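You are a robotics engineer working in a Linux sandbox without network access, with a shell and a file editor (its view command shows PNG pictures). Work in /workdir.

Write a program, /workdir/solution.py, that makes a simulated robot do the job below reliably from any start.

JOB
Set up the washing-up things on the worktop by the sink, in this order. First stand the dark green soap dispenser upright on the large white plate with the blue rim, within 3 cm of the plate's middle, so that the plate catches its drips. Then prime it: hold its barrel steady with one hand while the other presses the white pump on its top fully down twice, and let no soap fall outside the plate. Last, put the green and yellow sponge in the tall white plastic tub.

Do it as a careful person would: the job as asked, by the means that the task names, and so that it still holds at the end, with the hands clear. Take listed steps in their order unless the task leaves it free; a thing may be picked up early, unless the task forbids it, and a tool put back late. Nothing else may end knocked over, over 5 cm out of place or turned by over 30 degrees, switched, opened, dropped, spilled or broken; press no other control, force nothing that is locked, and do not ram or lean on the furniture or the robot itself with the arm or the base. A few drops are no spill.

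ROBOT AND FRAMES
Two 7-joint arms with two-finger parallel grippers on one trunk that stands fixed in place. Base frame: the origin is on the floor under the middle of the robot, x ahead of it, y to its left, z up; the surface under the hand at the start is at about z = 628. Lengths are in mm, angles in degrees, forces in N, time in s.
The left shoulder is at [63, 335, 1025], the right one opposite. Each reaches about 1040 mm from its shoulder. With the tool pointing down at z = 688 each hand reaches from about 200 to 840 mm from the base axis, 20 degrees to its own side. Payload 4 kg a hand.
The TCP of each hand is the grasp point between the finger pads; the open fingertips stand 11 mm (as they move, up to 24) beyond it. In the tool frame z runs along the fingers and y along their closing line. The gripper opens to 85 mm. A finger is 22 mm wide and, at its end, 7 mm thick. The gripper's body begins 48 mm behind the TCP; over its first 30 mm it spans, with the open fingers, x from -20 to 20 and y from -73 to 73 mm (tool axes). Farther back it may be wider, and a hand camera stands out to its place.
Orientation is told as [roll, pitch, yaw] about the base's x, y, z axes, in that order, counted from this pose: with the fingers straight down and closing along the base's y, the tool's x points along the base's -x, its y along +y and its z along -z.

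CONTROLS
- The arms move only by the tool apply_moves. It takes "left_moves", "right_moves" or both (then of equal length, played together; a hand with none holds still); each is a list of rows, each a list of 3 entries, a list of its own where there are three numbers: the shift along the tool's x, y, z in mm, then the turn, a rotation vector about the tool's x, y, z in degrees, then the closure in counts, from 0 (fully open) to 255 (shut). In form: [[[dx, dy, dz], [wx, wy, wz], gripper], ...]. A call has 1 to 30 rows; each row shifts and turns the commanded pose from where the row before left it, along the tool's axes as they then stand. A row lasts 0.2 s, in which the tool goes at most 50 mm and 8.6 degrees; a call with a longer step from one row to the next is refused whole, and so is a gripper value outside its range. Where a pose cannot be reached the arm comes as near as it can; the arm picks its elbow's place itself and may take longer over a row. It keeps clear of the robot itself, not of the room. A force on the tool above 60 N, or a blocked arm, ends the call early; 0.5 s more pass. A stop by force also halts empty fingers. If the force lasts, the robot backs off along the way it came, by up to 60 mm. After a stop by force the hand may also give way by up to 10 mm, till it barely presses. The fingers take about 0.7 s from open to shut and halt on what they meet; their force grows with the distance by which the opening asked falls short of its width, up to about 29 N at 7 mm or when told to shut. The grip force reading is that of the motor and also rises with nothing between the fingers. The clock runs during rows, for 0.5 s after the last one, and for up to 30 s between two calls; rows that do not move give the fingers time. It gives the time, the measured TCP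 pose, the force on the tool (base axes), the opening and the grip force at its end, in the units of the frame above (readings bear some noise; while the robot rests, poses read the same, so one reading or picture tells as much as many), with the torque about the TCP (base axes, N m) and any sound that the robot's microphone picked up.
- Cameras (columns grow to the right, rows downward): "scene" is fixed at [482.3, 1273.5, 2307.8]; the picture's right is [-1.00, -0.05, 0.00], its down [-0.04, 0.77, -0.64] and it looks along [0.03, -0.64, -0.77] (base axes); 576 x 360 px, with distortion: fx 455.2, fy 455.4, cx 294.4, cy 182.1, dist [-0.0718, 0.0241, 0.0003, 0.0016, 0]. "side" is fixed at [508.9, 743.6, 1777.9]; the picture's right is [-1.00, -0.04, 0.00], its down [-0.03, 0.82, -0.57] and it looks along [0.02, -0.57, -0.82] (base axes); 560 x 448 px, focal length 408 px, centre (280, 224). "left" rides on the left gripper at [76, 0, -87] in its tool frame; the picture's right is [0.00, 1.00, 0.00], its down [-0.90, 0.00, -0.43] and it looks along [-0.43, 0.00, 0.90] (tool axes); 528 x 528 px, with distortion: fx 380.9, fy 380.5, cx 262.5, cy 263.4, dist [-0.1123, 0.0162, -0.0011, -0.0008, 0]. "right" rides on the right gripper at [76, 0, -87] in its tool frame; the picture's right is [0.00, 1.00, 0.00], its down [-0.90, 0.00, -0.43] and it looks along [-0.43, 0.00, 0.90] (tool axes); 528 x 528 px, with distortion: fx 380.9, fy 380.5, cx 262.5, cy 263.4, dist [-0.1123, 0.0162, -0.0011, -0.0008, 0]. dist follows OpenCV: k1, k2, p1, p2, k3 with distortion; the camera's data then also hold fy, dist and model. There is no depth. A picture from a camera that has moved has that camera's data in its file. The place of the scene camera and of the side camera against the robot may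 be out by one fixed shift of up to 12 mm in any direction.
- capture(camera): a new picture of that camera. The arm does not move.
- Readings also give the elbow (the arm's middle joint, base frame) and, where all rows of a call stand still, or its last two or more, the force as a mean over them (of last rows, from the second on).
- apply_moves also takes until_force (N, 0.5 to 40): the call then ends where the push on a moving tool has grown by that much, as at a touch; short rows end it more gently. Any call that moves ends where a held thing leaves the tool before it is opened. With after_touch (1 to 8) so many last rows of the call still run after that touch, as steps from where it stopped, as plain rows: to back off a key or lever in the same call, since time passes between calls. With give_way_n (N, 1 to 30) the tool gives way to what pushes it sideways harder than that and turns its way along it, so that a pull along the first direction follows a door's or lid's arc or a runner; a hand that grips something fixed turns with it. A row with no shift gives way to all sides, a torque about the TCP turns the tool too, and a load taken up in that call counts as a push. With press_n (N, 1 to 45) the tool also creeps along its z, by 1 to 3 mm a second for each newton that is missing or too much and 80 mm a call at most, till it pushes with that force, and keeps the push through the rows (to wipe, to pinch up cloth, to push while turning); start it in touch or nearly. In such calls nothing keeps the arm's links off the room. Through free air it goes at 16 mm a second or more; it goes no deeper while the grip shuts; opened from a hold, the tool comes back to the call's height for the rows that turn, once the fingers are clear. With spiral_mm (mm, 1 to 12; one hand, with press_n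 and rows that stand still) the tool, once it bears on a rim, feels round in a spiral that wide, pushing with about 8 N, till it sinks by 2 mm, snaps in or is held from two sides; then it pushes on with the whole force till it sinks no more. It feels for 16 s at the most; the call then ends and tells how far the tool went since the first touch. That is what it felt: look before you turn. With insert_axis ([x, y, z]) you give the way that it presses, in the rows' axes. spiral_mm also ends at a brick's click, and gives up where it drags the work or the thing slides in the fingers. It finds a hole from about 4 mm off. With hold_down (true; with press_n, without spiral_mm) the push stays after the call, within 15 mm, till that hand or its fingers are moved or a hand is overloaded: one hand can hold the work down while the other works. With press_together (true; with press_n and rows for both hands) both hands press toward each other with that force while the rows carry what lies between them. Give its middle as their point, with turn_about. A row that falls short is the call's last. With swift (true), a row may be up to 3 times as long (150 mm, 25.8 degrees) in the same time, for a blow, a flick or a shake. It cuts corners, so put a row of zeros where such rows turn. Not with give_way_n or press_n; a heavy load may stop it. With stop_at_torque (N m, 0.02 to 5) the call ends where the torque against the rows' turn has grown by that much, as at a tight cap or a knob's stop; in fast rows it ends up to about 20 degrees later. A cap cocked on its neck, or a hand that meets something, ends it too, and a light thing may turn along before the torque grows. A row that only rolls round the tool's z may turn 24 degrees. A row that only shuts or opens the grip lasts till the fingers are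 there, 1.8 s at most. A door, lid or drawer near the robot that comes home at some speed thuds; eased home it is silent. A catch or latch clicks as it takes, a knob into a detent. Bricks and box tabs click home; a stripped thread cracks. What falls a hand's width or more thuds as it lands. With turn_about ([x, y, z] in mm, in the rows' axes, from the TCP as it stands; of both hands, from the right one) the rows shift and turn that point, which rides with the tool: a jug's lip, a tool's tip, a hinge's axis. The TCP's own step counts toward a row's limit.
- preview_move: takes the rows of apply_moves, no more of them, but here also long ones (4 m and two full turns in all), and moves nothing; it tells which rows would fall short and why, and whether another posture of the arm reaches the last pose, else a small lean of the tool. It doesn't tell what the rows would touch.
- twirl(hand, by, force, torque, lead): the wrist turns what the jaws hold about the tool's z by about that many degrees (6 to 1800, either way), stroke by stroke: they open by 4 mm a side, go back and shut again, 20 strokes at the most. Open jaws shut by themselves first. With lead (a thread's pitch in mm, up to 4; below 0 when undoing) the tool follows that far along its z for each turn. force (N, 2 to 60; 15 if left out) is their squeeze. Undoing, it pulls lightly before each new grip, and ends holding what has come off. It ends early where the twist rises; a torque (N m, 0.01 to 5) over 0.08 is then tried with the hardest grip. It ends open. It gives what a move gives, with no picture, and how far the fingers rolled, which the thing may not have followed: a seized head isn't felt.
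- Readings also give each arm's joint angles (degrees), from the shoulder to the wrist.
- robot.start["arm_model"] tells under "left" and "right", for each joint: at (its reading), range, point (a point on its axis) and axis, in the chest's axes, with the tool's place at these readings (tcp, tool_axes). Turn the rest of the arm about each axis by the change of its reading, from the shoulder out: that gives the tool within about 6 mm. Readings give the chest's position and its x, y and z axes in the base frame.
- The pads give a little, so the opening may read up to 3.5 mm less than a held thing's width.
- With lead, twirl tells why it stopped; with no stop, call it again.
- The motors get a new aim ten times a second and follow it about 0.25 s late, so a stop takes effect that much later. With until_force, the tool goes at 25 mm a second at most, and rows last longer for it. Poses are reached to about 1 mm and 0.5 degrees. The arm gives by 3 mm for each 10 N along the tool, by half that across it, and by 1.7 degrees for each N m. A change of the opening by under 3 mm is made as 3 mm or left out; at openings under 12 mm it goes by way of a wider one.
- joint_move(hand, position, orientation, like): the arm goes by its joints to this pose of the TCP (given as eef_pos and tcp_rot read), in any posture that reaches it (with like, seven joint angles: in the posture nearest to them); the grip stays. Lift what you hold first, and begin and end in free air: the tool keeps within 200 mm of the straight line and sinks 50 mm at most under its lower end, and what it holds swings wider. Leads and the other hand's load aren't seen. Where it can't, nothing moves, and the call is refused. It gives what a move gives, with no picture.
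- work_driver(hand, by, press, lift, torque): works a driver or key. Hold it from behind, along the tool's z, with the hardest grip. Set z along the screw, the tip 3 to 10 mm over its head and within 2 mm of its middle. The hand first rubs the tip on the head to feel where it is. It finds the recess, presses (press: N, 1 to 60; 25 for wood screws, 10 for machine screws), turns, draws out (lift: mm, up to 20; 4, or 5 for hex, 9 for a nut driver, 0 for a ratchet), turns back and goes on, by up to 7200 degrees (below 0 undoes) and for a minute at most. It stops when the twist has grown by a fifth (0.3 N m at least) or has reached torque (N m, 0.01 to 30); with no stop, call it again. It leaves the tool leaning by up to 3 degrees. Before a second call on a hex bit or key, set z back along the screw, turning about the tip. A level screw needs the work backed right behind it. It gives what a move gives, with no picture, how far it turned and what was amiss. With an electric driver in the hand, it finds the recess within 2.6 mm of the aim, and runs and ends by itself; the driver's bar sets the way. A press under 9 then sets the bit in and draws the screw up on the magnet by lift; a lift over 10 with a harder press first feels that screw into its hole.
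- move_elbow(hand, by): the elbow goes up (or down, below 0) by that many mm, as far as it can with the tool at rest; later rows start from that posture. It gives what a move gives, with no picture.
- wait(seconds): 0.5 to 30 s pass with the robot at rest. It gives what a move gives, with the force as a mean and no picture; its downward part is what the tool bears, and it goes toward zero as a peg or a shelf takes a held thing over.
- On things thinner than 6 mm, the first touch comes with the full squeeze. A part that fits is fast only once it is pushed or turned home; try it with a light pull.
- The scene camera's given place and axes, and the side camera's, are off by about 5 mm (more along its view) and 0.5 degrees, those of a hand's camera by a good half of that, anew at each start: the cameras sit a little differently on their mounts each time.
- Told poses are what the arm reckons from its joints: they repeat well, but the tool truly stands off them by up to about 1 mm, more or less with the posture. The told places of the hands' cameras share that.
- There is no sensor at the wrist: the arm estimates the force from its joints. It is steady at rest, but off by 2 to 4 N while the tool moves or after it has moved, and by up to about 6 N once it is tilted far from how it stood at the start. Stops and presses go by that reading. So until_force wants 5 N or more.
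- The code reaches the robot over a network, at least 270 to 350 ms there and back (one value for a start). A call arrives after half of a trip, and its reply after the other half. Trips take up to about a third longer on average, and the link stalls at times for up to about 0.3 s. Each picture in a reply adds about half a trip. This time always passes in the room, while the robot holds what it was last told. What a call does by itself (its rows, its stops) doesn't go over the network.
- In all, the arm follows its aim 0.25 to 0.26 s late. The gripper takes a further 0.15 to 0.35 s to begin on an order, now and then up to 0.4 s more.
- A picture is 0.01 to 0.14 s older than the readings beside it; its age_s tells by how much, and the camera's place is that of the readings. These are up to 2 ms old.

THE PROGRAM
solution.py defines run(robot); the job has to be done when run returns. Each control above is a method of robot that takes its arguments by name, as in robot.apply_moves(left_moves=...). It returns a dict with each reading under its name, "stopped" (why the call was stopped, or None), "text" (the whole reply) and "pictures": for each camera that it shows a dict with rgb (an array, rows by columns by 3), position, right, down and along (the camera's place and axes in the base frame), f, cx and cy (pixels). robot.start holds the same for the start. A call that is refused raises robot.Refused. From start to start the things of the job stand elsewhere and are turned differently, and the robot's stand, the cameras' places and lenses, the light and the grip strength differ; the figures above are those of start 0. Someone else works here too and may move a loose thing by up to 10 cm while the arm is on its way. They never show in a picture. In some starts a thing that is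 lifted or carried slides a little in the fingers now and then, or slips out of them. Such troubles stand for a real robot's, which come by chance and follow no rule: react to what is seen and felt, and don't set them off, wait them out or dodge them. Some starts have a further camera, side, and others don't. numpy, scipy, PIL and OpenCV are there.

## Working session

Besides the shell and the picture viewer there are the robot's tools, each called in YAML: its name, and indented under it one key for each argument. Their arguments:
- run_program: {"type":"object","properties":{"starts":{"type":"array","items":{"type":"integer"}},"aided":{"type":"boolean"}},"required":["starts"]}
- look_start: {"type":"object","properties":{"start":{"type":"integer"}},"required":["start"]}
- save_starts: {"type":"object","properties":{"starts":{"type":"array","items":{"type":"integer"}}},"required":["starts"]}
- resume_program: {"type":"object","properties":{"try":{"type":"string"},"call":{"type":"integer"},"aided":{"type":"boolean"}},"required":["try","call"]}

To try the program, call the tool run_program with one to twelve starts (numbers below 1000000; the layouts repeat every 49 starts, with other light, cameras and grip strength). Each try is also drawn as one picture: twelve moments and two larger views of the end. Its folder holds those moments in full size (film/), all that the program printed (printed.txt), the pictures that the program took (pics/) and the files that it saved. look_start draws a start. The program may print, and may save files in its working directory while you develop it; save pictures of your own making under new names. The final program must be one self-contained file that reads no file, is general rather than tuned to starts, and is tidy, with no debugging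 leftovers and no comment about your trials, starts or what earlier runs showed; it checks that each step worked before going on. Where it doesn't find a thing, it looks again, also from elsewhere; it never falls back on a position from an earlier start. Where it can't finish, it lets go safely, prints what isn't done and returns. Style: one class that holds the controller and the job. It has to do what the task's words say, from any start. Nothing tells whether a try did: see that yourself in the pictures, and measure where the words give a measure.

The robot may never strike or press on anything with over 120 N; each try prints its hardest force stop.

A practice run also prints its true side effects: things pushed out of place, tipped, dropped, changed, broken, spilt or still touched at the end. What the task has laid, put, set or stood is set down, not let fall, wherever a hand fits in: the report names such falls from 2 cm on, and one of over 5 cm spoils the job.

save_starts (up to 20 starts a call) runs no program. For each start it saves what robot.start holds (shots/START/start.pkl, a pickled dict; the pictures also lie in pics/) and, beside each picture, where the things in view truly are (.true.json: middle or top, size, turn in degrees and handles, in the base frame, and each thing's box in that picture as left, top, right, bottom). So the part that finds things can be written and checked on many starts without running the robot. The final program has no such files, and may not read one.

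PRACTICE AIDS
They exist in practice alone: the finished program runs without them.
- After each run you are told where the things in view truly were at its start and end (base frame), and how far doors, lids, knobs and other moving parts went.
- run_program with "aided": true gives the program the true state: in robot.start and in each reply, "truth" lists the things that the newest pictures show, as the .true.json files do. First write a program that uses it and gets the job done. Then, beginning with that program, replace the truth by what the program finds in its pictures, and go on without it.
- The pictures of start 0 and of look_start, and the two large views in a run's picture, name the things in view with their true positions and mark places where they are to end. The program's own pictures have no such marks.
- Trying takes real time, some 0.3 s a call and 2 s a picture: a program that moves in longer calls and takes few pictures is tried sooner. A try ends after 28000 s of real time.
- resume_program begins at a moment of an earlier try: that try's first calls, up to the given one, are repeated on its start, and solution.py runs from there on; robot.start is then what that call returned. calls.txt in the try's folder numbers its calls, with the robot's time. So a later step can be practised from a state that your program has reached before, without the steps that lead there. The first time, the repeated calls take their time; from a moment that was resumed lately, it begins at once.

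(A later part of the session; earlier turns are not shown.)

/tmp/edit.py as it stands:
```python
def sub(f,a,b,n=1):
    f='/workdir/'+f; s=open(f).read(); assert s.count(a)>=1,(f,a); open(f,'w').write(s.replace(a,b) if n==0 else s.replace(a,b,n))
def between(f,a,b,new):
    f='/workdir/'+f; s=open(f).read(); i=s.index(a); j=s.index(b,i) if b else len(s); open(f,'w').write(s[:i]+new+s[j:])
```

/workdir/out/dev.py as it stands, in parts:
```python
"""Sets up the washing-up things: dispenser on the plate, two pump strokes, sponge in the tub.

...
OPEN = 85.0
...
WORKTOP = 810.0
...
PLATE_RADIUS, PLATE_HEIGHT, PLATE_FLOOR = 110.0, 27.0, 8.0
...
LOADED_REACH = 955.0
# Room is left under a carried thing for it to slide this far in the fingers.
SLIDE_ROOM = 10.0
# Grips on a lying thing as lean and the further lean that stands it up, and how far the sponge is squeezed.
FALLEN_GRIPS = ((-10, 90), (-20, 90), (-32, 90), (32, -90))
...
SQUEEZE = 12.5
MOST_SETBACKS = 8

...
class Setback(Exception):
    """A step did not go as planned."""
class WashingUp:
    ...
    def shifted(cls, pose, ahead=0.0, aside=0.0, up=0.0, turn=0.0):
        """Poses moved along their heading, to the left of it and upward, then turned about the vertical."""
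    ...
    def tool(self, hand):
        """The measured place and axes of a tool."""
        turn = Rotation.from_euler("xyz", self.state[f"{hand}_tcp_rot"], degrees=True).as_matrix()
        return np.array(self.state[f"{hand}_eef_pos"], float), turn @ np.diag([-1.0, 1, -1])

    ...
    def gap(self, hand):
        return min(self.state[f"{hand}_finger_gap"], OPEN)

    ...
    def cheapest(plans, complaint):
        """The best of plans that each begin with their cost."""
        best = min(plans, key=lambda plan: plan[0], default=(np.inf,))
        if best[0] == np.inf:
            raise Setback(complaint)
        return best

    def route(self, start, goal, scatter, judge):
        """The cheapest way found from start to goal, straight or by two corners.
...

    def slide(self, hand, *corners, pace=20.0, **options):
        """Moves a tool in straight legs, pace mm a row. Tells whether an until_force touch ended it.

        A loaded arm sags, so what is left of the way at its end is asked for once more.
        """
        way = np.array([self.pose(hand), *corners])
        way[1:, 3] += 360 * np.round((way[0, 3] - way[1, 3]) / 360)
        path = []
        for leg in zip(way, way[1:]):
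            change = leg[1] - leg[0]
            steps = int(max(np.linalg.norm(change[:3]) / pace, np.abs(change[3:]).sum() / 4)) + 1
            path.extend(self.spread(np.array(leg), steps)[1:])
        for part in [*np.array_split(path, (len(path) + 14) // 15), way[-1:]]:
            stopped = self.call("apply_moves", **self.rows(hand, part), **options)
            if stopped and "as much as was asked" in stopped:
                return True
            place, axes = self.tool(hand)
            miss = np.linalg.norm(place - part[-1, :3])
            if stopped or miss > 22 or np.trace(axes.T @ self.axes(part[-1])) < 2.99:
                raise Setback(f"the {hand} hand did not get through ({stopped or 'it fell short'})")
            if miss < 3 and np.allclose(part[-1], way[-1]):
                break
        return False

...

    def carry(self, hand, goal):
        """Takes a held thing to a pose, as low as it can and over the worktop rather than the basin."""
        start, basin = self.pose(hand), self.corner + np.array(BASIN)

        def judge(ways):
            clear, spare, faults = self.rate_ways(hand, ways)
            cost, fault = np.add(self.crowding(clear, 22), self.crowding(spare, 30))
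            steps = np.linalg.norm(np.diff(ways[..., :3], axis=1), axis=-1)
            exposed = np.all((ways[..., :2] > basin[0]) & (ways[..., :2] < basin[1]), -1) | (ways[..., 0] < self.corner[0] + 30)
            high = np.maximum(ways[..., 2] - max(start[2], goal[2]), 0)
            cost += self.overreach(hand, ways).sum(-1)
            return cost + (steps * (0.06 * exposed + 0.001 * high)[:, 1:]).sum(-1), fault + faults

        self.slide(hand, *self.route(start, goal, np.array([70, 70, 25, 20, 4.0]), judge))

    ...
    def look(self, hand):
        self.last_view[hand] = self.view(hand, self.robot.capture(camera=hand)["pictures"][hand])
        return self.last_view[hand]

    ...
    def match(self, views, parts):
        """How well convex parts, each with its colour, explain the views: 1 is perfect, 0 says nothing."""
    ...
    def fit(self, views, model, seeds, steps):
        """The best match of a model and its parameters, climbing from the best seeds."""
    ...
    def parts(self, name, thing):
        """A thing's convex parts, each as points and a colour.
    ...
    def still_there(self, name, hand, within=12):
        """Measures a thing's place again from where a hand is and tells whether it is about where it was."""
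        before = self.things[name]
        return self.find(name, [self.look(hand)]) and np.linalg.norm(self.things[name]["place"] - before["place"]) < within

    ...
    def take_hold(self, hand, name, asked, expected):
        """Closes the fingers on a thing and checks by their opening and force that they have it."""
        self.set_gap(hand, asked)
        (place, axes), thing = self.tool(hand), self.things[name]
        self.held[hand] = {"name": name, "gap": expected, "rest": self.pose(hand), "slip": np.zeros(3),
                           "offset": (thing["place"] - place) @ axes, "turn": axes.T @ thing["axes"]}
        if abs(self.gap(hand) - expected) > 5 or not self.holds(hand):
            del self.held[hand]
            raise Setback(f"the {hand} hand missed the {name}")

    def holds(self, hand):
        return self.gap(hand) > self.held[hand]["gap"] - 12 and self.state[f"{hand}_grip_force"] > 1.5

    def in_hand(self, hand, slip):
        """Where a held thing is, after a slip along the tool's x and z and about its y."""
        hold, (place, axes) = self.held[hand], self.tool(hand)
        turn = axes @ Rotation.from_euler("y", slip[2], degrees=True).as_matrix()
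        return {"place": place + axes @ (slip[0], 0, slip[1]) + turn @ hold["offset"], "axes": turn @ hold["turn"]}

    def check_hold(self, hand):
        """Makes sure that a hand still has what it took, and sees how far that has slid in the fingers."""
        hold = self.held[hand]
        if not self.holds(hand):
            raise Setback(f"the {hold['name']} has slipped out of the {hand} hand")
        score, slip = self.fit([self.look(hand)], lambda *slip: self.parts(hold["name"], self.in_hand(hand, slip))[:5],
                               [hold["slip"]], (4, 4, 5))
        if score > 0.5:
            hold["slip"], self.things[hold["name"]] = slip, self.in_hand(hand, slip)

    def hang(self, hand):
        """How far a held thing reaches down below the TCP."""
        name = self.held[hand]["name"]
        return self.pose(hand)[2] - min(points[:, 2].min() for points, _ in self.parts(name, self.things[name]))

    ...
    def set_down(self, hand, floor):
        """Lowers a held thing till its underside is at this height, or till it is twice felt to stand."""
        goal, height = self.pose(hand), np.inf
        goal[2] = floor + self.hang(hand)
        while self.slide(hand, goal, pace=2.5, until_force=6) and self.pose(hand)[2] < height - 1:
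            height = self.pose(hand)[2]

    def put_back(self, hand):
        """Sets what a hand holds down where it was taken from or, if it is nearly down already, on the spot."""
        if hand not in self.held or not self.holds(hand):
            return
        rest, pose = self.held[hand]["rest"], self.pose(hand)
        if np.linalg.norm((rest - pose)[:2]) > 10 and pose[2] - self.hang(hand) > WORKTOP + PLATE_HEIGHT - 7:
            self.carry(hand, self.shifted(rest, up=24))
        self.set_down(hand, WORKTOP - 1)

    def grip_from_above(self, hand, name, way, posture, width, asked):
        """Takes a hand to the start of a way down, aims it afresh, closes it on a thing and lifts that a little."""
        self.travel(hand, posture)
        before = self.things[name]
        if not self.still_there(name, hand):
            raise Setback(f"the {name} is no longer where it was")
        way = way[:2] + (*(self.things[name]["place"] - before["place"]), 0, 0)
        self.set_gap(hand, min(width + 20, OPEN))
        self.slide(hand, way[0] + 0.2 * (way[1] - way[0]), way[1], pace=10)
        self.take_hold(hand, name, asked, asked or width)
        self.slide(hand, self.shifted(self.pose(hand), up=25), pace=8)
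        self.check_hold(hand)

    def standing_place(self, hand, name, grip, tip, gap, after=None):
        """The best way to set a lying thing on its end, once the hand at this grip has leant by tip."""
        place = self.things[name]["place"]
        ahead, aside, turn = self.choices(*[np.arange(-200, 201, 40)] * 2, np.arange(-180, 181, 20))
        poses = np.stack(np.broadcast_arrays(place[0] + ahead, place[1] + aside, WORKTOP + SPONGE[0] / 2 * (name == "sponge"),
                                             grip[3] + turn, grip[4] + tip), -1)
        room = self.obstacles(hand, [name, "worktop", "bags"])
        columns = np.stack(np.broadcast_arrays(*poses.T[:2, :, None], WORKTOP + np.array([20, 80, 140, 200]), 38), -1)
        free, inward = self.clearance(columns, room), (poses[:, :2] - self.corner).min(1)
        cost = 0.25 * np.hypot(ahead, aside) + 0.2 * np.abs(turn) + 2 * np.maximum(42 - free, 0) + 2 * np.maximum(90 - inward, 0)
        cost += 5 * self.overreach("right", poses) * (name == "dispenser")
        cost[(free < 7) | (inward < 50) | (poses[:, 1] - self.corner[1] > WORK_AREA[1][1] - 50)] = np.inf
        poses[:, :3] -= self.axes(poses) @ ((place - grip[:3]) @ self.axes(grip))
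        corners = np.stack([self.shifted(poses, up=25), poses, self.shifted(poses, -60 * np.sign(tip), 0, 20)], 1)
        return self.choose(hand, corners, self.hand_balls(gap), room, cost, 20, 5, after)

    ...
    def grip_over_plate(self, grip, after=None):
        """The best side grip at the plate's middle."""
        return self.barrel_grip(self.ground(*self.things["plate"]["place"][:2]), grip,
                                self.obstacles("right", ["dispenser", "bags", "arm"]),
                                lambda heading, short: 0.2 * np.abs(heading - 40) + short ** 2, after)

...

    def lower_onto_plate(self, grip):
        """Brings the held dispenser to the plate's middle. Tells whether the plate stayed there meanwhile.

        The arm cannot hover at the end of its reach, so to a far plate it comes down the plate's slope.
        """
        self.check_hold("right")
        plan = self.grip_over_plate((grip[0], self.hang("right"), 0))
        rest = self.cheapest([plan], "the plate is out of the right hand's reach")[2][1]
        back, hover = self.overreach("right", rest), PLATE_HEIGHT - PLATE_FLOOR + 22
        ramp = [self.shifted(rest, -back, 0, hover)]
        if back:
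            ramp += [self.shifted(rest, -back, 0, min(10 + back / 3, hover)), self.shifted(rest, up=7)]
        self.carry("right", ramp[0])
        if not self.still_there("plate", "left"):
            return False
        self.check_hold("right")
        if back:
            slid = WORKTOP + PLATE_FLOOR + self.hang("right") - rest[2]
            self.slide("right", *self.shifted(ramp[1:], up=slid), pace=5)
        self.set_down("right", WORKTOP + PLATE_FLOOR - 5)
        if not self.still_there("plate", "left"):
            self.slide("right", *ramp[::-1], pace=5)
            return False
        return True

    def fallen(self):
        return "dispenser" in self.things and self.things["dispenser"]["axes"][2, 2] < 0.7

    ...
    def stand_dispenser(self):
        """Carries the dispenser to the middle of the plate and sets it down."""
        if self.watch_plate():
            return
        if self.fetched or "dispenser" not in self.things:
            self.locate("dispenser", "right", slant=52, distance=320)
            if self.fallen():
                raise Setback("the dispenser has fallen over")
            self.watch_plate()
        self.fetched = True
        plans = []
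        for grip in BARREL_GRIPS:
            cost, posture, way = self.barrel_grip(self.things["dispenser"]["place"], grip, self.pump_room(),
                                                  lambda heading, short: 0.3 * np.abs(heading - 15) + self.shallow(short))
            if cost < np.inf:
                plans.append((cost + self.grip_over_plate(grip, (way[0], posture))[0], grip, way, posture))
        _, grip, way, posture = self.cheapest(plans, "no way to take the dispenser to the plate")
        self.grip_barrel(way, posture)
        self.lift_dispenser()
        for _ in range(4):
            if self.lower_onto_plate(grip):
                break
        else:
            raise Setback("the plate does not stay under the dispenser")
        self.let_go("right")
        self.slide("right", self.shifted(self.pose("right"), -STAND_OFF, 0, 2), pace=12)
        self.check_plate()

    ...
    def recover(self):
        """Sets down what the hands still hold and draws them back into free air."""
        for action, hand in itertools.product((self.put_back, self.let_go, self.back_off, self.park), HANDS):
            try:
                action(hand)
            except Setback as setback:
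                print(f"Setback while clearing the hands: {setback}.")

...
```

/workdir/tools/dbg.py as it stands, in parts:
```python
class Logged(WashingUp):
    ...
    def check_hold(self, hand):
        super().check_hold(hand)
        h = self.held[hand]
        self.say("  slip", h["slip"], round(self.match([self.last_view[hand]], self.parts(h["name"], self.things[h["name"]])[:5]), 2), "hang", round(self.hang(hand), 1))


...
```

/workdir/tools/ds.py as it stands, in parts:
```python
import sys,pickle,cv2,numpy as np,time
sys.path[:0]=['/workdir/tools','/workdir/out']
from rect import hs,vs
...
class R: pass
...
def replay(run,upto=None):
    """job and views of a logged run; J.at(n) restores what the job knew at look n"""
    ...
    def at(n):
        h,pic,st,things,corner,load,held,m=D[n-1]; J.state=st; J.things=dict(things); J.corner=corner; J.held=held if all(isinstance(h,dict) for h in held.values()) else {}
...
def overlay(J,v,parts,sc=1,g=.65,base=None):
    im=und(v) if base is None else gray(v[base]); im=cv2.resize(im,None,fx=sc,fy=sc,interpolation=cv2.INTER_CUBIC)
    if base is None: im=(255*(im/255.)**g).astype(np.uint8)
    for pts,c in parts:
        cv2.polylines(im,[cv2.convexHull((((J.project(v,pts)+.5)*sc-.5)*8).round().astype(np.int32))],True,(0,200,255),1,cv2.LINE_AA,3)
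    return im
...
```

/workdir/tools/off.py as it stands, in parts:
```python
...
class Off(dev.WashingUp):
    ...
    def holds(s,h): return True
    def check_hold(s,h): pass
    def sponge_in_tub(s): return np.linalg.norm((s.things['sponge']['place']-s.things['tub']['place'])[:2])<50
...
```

View /workdir/out/a.png

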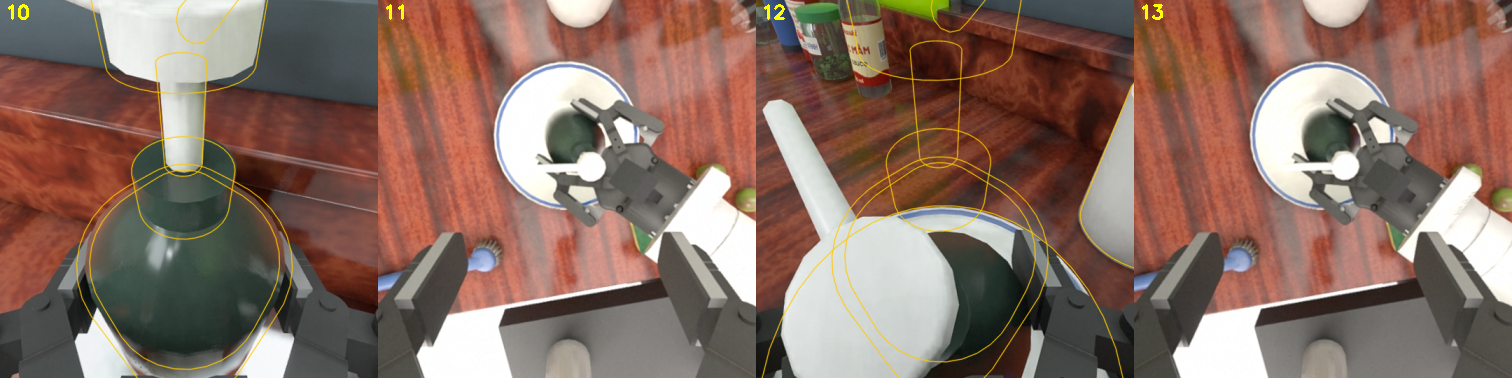

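```bash
cd /workdir/tools && cat > e.py <<'E'
from edit import *
J='src/50_job.py'; F='src/45_find.py'; H='src/00_head.py'; M='src/30_move.py'
sub(H,"""# Room is left under a carried thing for it to slide this far in the fingers.
SLIDE_ROOM = 10.0
""","""# Room is left under a carried thing for it to slide this far in the fingers. Beyond that it is gripped anew.
SLIDE_ROOM = 11.0
""")
sub(H,"MOST_SETBACKS = 8","MOST_SETBACKS = 14")
between(M,"    def slide(self","        way = np.array([self.pose(hand), *corners])",'''    def slide(self, hand, *corners, pace=20.0, heed=False, **options):
        """Moves a tool in straight legs, pace mm a row. Tells whether that ended early: at an until_force touch or,
        with heed, because the fingers' opening shows that what they hold has shifted.

        A loaded arm sags, so what is left of the way at its end is asked for once more.
        """
''')
sub(M,"np.array_split(path, (len(path) + 14) // 15)","np.array_split(path, np.ceil(len(path) / (6 if heed else 15)))")
sub(M,'''            if miss < 3 and np.allclose(part[-1], way[-1]):
''','''            if heed and abs(self.gap(hand) - self.held[hand]["checked"]) > 0.15:
                return True
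            if miss < 3 and np.allclose(part[-1], way[-1]):
''')
sub(M,'''    def carry(self, hand, goal):
        """Takes a held thing to a pose, as low as it can and over the worktop rather than the basin."""''','''    def carry(self, hand, goal, heed=False):
        """Takes a held thing to a pose, low and over the worktop rather than the basin. Tells whether it got there."""''')
sub(M,"        self.slide(hand, *self.route(start, goal, np.array([70, 70, 25, 20, 4.0]), judge))","        return not self.slide(hand, *self.route(start, goal, np.array([70, 70, 25, 20, 4.0]), judge), pace=25, heed=heed)")
sub(J,'''        if abs(self.gap(hand) - expected) > 5 or not self.holds(hand):''','''        if abs(self.gap(hand) - expected) > (9 if name == "sponge" else 5) or not self.holds(hand):''')
between(J,"    def check_hold(","    def hang(",'''    def check_hold(self, hand):
        """Makes sure that a hand still has what it took, and sees how that has slid. Tells whether it sits well."""
        hold, down = self.held[hand], -self.tool(hand)[1][2, [0, 2]]
        if not self.holds(hand):
            raise Setback(f"the {hold['name']} has slipped out of the {hand} hand")
        score, slip = self.fit([self.look(hand)], lambda *slip: self.parts(hold["name"], self.in_hand(hand, slip))[:5],
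                               [hold["slip"] + (*down * drop, 0) for drop in range(0, 36, 5)], (4, 4, 5))
        hold["checked"] = self.gap(hand)
        if score > 0.5:
            hold["slip"], self.things[hold["name"]] = slip, self.in_hand(hand, slip)
        return np.linalg.norm(hold["slip"][:2]) < SLIDE_ROOM and self.gap(hand) > hold["gap"] - 2.5

''')
between(J,"    def put_back(","    def grip_from_above(",'''    def put_down(self, hand):
        """Sets down what a hand holds: on the spot if it is nearly down already, else where it was taken from or,
        for the upright dispenser, on a free place nearer by.
        """
        if hand not in self.held or not self.holds(hand):
            return
        hold, pose = self.held[hand], self.pose(hand)
        goal = self.shifted(hold["rest"], up=14 + np.linalg.norm(hold["slip"][:2]))
        away = np.linalg.norm((goal - pose)[:2])
        if away > 10 and (pose[2] - self.hang(hand) > WORKTOP + PLATE_HEIGHT - 7 or np.min(pose[:2] - self.corner) < 35):
            if hold["name"] == "dispenser" and not self.fallen():
                way = self.standing_place(hand, "dispenser", pose, 0, OPEN)[2]
                if way is not None and np.linalg.norm((way[0] - pose)[:2]) < away + 100:
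                    goal = way[0]
            self.carry(hand, goal)
        self.set_down(hand, WORKTOP - (6 if hold["name"] == "dispenser" else 1))

''')
sub(J,"(self.put_back, self.let_go","(self.put_down, self.let_go")
sub(J,"self.shifted(poses, -60 * np.sign(tip), 0, 20)","self.shifted(poses, -60 * np.sign(grip[4] + tip), 0, 20)")
between(J,"    def lower_onto_plate(","        back, hover =",'''    def lower_onto_plate(self, grip):
        """Brings the held dispenser to the plate's middle, unless it slides or the plate moves meanwhile. Tells which.

        The arm cannot hover at the end of its reach, so to a far plate it comes down the plate's slope.
        """
        if not self.check_hold("right") and np.linalg.norm(self.pose("right")[:2] - self.things["plate"]["place"][:2]) > 210:
            raise Setback("the dispenser has slid in the fingers and needs a new grip")
        plan = self.grip_over_plate((grip[0], self.hang("right"), 0))
        rest = self.cheapest([plan], "the plate is out of the right hand's reach")[2][1]
''')
sub(J,'''        self.carry("right", ramp[0])
        if not self.still_there("plate", "left"):
            return False
''','''        if not self.carry("right", ramp[0], heed=True) or not self.still_there("plate", "left"):
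            return False
''')
sub(J,'''        for _ in range(4):
            if self.lower_onto_plate(grip):
                break
        else:
            raise Setback("the plate does not stay under the dispenser")
''','''        if not any(self.lower_onto_plate(grip) for _ in range(10)):
            raise Setback("the dispenser could not be lowered onto the plate")
''')
E
python e.py && cd .. && sed -i 's/    def check_hold(s,h): pass/    def check_hold(s,h): s.held[h]["checked"]=s.gap(h); return True/' tools/off.py && python - <<'E'
s=open('/workdir/tools/dbg.py').read()
s=s.replace("        super().check_hold(hand)\n","        good = super().check_hold(hand)\n").replace('"hang", round(self.hang(hand), 1))\n','"hang", round(self.hang(hand), 1), good)\n        return good\n')
open('/workdir/tools/dbg.py','w').write(s)
E
tools/build.sh "" out/dev.py && python tools/off.py 21 46 && cat > tools/t7.py <<'E'
import sys; sys.path.insert(0,'/workdir/tools')
from ds import *
ims=[]
for run,n in (('021_start224',12),('021_start218',10),('021_start218',12),('021_start215',12),('020_start52',10),('020_start52',11),('021_start221',12),('015_start193',12)):
    J,V=replay(run,n); J.at(n); h=V[n]['hand']; J.look=lambda h:V[n]
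    if run[:3]=='020': J.held[h]['slip']=J.held[h]['slip']*1.
    g=J.check_hold(h); P=J.parts('dispenser',J.things['dispenser'])
    print(run,n,g,J.held[h]['slip'],round(J.match([V[n]],P[:5]),2),round(J.hang(h),1))
    ims.append(cv2.resize(overlay(J,V[n],P,1,.8)[30:570,30:570],None,fx=.65,fy=.65,interpolation=cv2.INTER_AREA))
cv2.imwrite('/workdir/out/a.png',np.vstack([np.hstack(ims[i:i+4]) for i in range(0,len(ims),4)]))
E
python tools/t7.py
```

```text
21 ok 77 9s d[9 70] >[45 70]o0 d[48 70] P[0 20] >[48 70]o0 s[84 48] >[84 -42]z2,d36 s[-6 22] >[-6 22]z9,d381
46 ok 96 8s d[-42 80] >[48 80]o0 d[-35  0] >[-120  0]o0 d[45 70] P[0 0] >[45 70]o0 s[-78 -20] >[-118  70]z2,d107 s[-28 -32] >[107 -32]z13,d463BAG18
021_start224 12 False [2.1 1.  0.8] 0.08 63.2
021_start218 10 True [-8.3  4.9  0.3] 0.81 73.4
021_start218 12 False [-7.9  7.9  2.3] 0.29 75.3
021_start215 12 False [-8.4 14.1  6.2] 0.78 81.2
020_start52 10 True [-0.6  3.9  1. ] 0.61 44.9
020_start52 11 True [-0.6  3.9  1. ] 0.27 82.5
021_start221 12 True [ 3.8 -1.4  4.8] 0.71 63.5Traceback (most recent call last):
  File "/workdir/tools/t7.py", line 7, in <module>
    g=J.check_hold(h); P=J.parts('dispenser',J.things['dispenser'])
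  File "/workdir/out/dev.py", line 993, in check_hold
    hold, down = self.held[hand], -self.tool(hand)[1][2, [0, 2]]
                 ~~~~~~~~~^^^^^^
KeyError: 'left'
```

View /workdir/out/a.png

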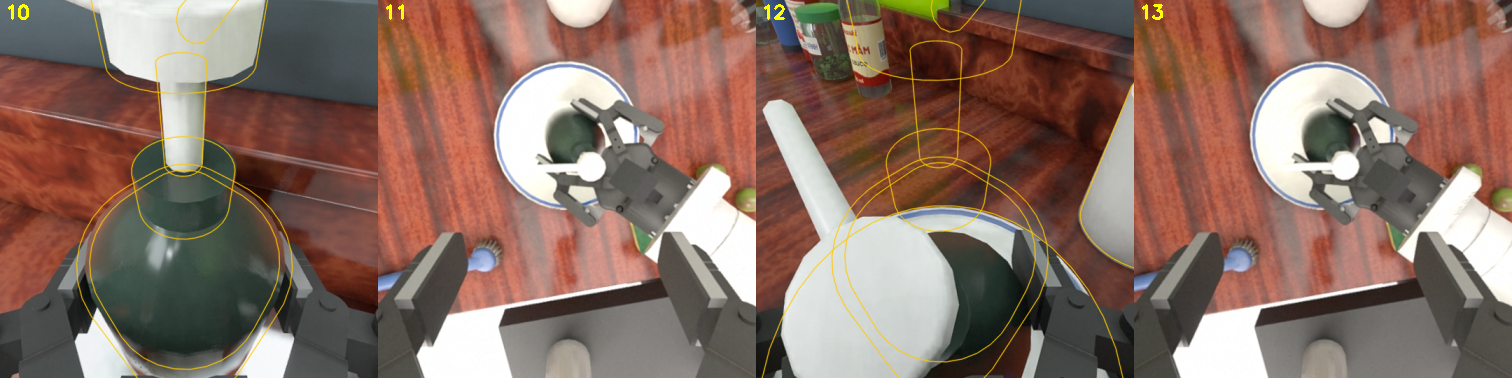

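```bash
cd /workdir; ls; wc -l src/*; cat src/00_head.py
```

```text
out
pics
runs
shots
solution.py
src
start0
tools
  106 src/00_head.py
  140 src/10_kin.py
  124 src/20_room.py
  221 src/30_move.py
  172 src/40_see.py
  141 src/45_find.py
  534 src/50_job.py
 1438 total
"""Sets up the washing-up things: dispenser on the plate, two pump strokes, sponge in the tub.

Lengths are in mm and angles in degrees, in the robot's base frame. A hand's pose is five numbers:
x, y, z of the TCP, the heading of the side that carries the camera, and the lean of the fingers
from straight down toward that heading. The closing line thus always lies level.
"""
import itertools

import cv2
import numpy as np
from scipy import ndimage, optimize
from scipy.spatial.transform import Rotation

HANDS = ("left", "right")
OPEN = 85.0
CAMERA = (76, 0, -87)

# The things. Outlines are (radius, height over the foot).
WORKTOP = 810.0
BARREL = ((36, 0), (38, 3), (38, 86), (15, 110))
COLLAR = ((13.8, 108), (13.8, 122))
STEM = ((5, 123), (5, 149))
HEAD = ((14.4, 149.5), (14.4, 160))
NOZZLE_LENGTH, NOZZLE_HEIGHT, NOZZLE_RADIUS, STROKE = 65.0, 153.5, 4.2, 14.0
PLATE_RADIUS, PLATE_HEIGHT, PLATE_FLOOR = 110.0, 27.0, 8.0
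TUB, TUB_FLOOR = ((47.5, 0), (57.5, 130)), 5.0
GLASS = ((31, 0), (41, 118))
BOWL = ((25, 0), (48, 25), (58, 56))
SPONGE = np.array([93.0, 62.5, 32.0])
VESSELS = {"plate": (((55, 0), (PLATE_RADIUS, PLATE_HEIGHT - 2), (PLATE_RADIUS, PLATE_HEIGHT)), "china"),
           "tub": (TUB, "white"), "glass": (GLASS, "glass"), "bowl": (BOWL, "china")}

# The robot's own column, and the space that the hands keep out of until they have seen what is in it.
TRUNK = (-70, 0, 90, 0, 1750)
UNSEEN = (((150, -1500, 0), (1500, 1500, WORKTOP + 165)), ((640, -1500, 0), (1500, 1500, 2000)))

# The kitchen's fixtures, measured from the point of the worktop's front edge that is in line with
# the sink's left side. Boxes are two corners; posts are x, y, radius, foot, top.
SILL = 566.0
BOXES = (((-30, 0, -810), (700, 1500, 0)), ((-30, -1500, -810), (700, 0, 4)),
         ((SILL, -1500, 0), (700, 1500, 115)), ((624, -1500, 0), (900, 1500, 900)), ((380, 665, 0), (700, 1500, 260)))
POSTS = ((499, -421, 25, 0, 15), (499, -421, 19, 0, 100), (499, -421, 14, 0, 400),
         (524, -459, 25, 50, 190), (459, -452, 22, 330, 440), (419, -482, 22, 360, 450),
         (379, -514, 22, 340, 440), (341, -544, 22, 290, 400))
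BAGS = ((494, 6, 63, 230, 650), (494, -54, 63, 230, 650), (494, -4, 40, 199, 230), (494, -44, 40, 199, 230),
        (493, -180, 62, 255, 630), (493, -224, 62, 255, 630), (493, -184, 38, 226, 255), (493, -220, 38, 226, 255))
BASIN = ((90, -800), (462, -29))
LEDGE = 4.0
WORK_AREA, LEDGE_AREA = ((0, 0), (570, 630)), ((450, -420), (570, 0))

# Where the hands look from at first, measured likewise, as poses.
LOOKOUTS = (("left", (170, 460, 380, 0, 28)), ("left", (240, 240, 290, 0, 50)),
            ("right", (300, -260, 230, 0, 64)), ("right", (290, -40, 230, 10, 64)))
# Where they search for a lost thing: hand, place and slant of the view.
SEARCH = (("left", (230, 200), 10), ("left", (230, 450), 10), ("left", (420, 180), 35), ("right", (470, -60), 50),
          ("right", (480, -280), 50), ("left", (420, 430), 35))
# Side grips on the barrel as lean, height over the foot and how much they are disliked.
BARREL_GRIPS = ((80, 68, 0), (70, 64, 15), (87, 78, 25), (60, 62, 60))
STAND_OFF = 75.0
# Farther from its shoulder than this, an arm sinks under the dispenser's weight.
LOADED_REACH = 955.0
# Room is left under a carried thing for it to slide this far in the fingers. Beyond that it is gripped anew.
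SLIDE_ROOM = 11.0
# Grips on a lying thing as lean and the further lean that stands it up, and how far the sponge is squeezed.
FALLEN_GRIPS = ((-10, 90), (-20, 90), (-32, 90), (32, -90))
SPONGE_GRIPS = ((-20, 90), (-38, 90), (48, -90))
SQUEEZE = 12.5
MOST_SETBACKS = 14

# Pictures are redrawn for this pinhole camera. MOUNTS are the shifts that a hand's camera may have
# against its told place, and PAD_EDGES the edges of an open finger that show which it is.
PICTURE = 600
PINHOLE = np.array([[380, 0, PICTURE / 2], [0, 380, PICTURE / 2], [0, 0, 1.0]])
MOUNTS = np.array(list(itertools.product(np.arange(-7, 7.1, 0.5), repeat=3)))
PAD_EDGES = (((11, 49.5, -24), (11, 48.9, 6)), ((11, 43.9, -24), (11, 43.9, 6)),
             ((11, 44.5, 8.2), (11, 48.5, 8.2)), ((11, 44.5, -26.5), (11, 48.5, -26.5)),
             ((-11, 42.6, -24), (-11, 42.6, 7)), ((-6, 42.6, 11), (6, 42.6, 11)))


class Setback(Exception):
    """A step did not go as planned."""


class WashingUp:
    """The controller and the job."""

    def __init__(self, robot):
        self.robot = robot
        self.state = robot.start
        self.random = np.random.default_rng(0)
        self.arms = {hand: self.read_arm(hand) for hand in HANDS}
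        self.asked_gap = {hand: OPEN for hand in HANDS}
        self.mount_score = {hand: -1e-6 * np.linalg.norm(MOUNTS, axis=1) for hand in HANDS}
        self.casts = {hand: [] for hand in HANDS}
        self.corner = None
        self.bags = []
        self.things = {}
        self.last_view = {}
        self.clutter = None
        self.held = {}
        self.fetched = False
        self.on_plate = False
        self.strokes = 0
        self.stowed = False
        self.setbacks = 0
```

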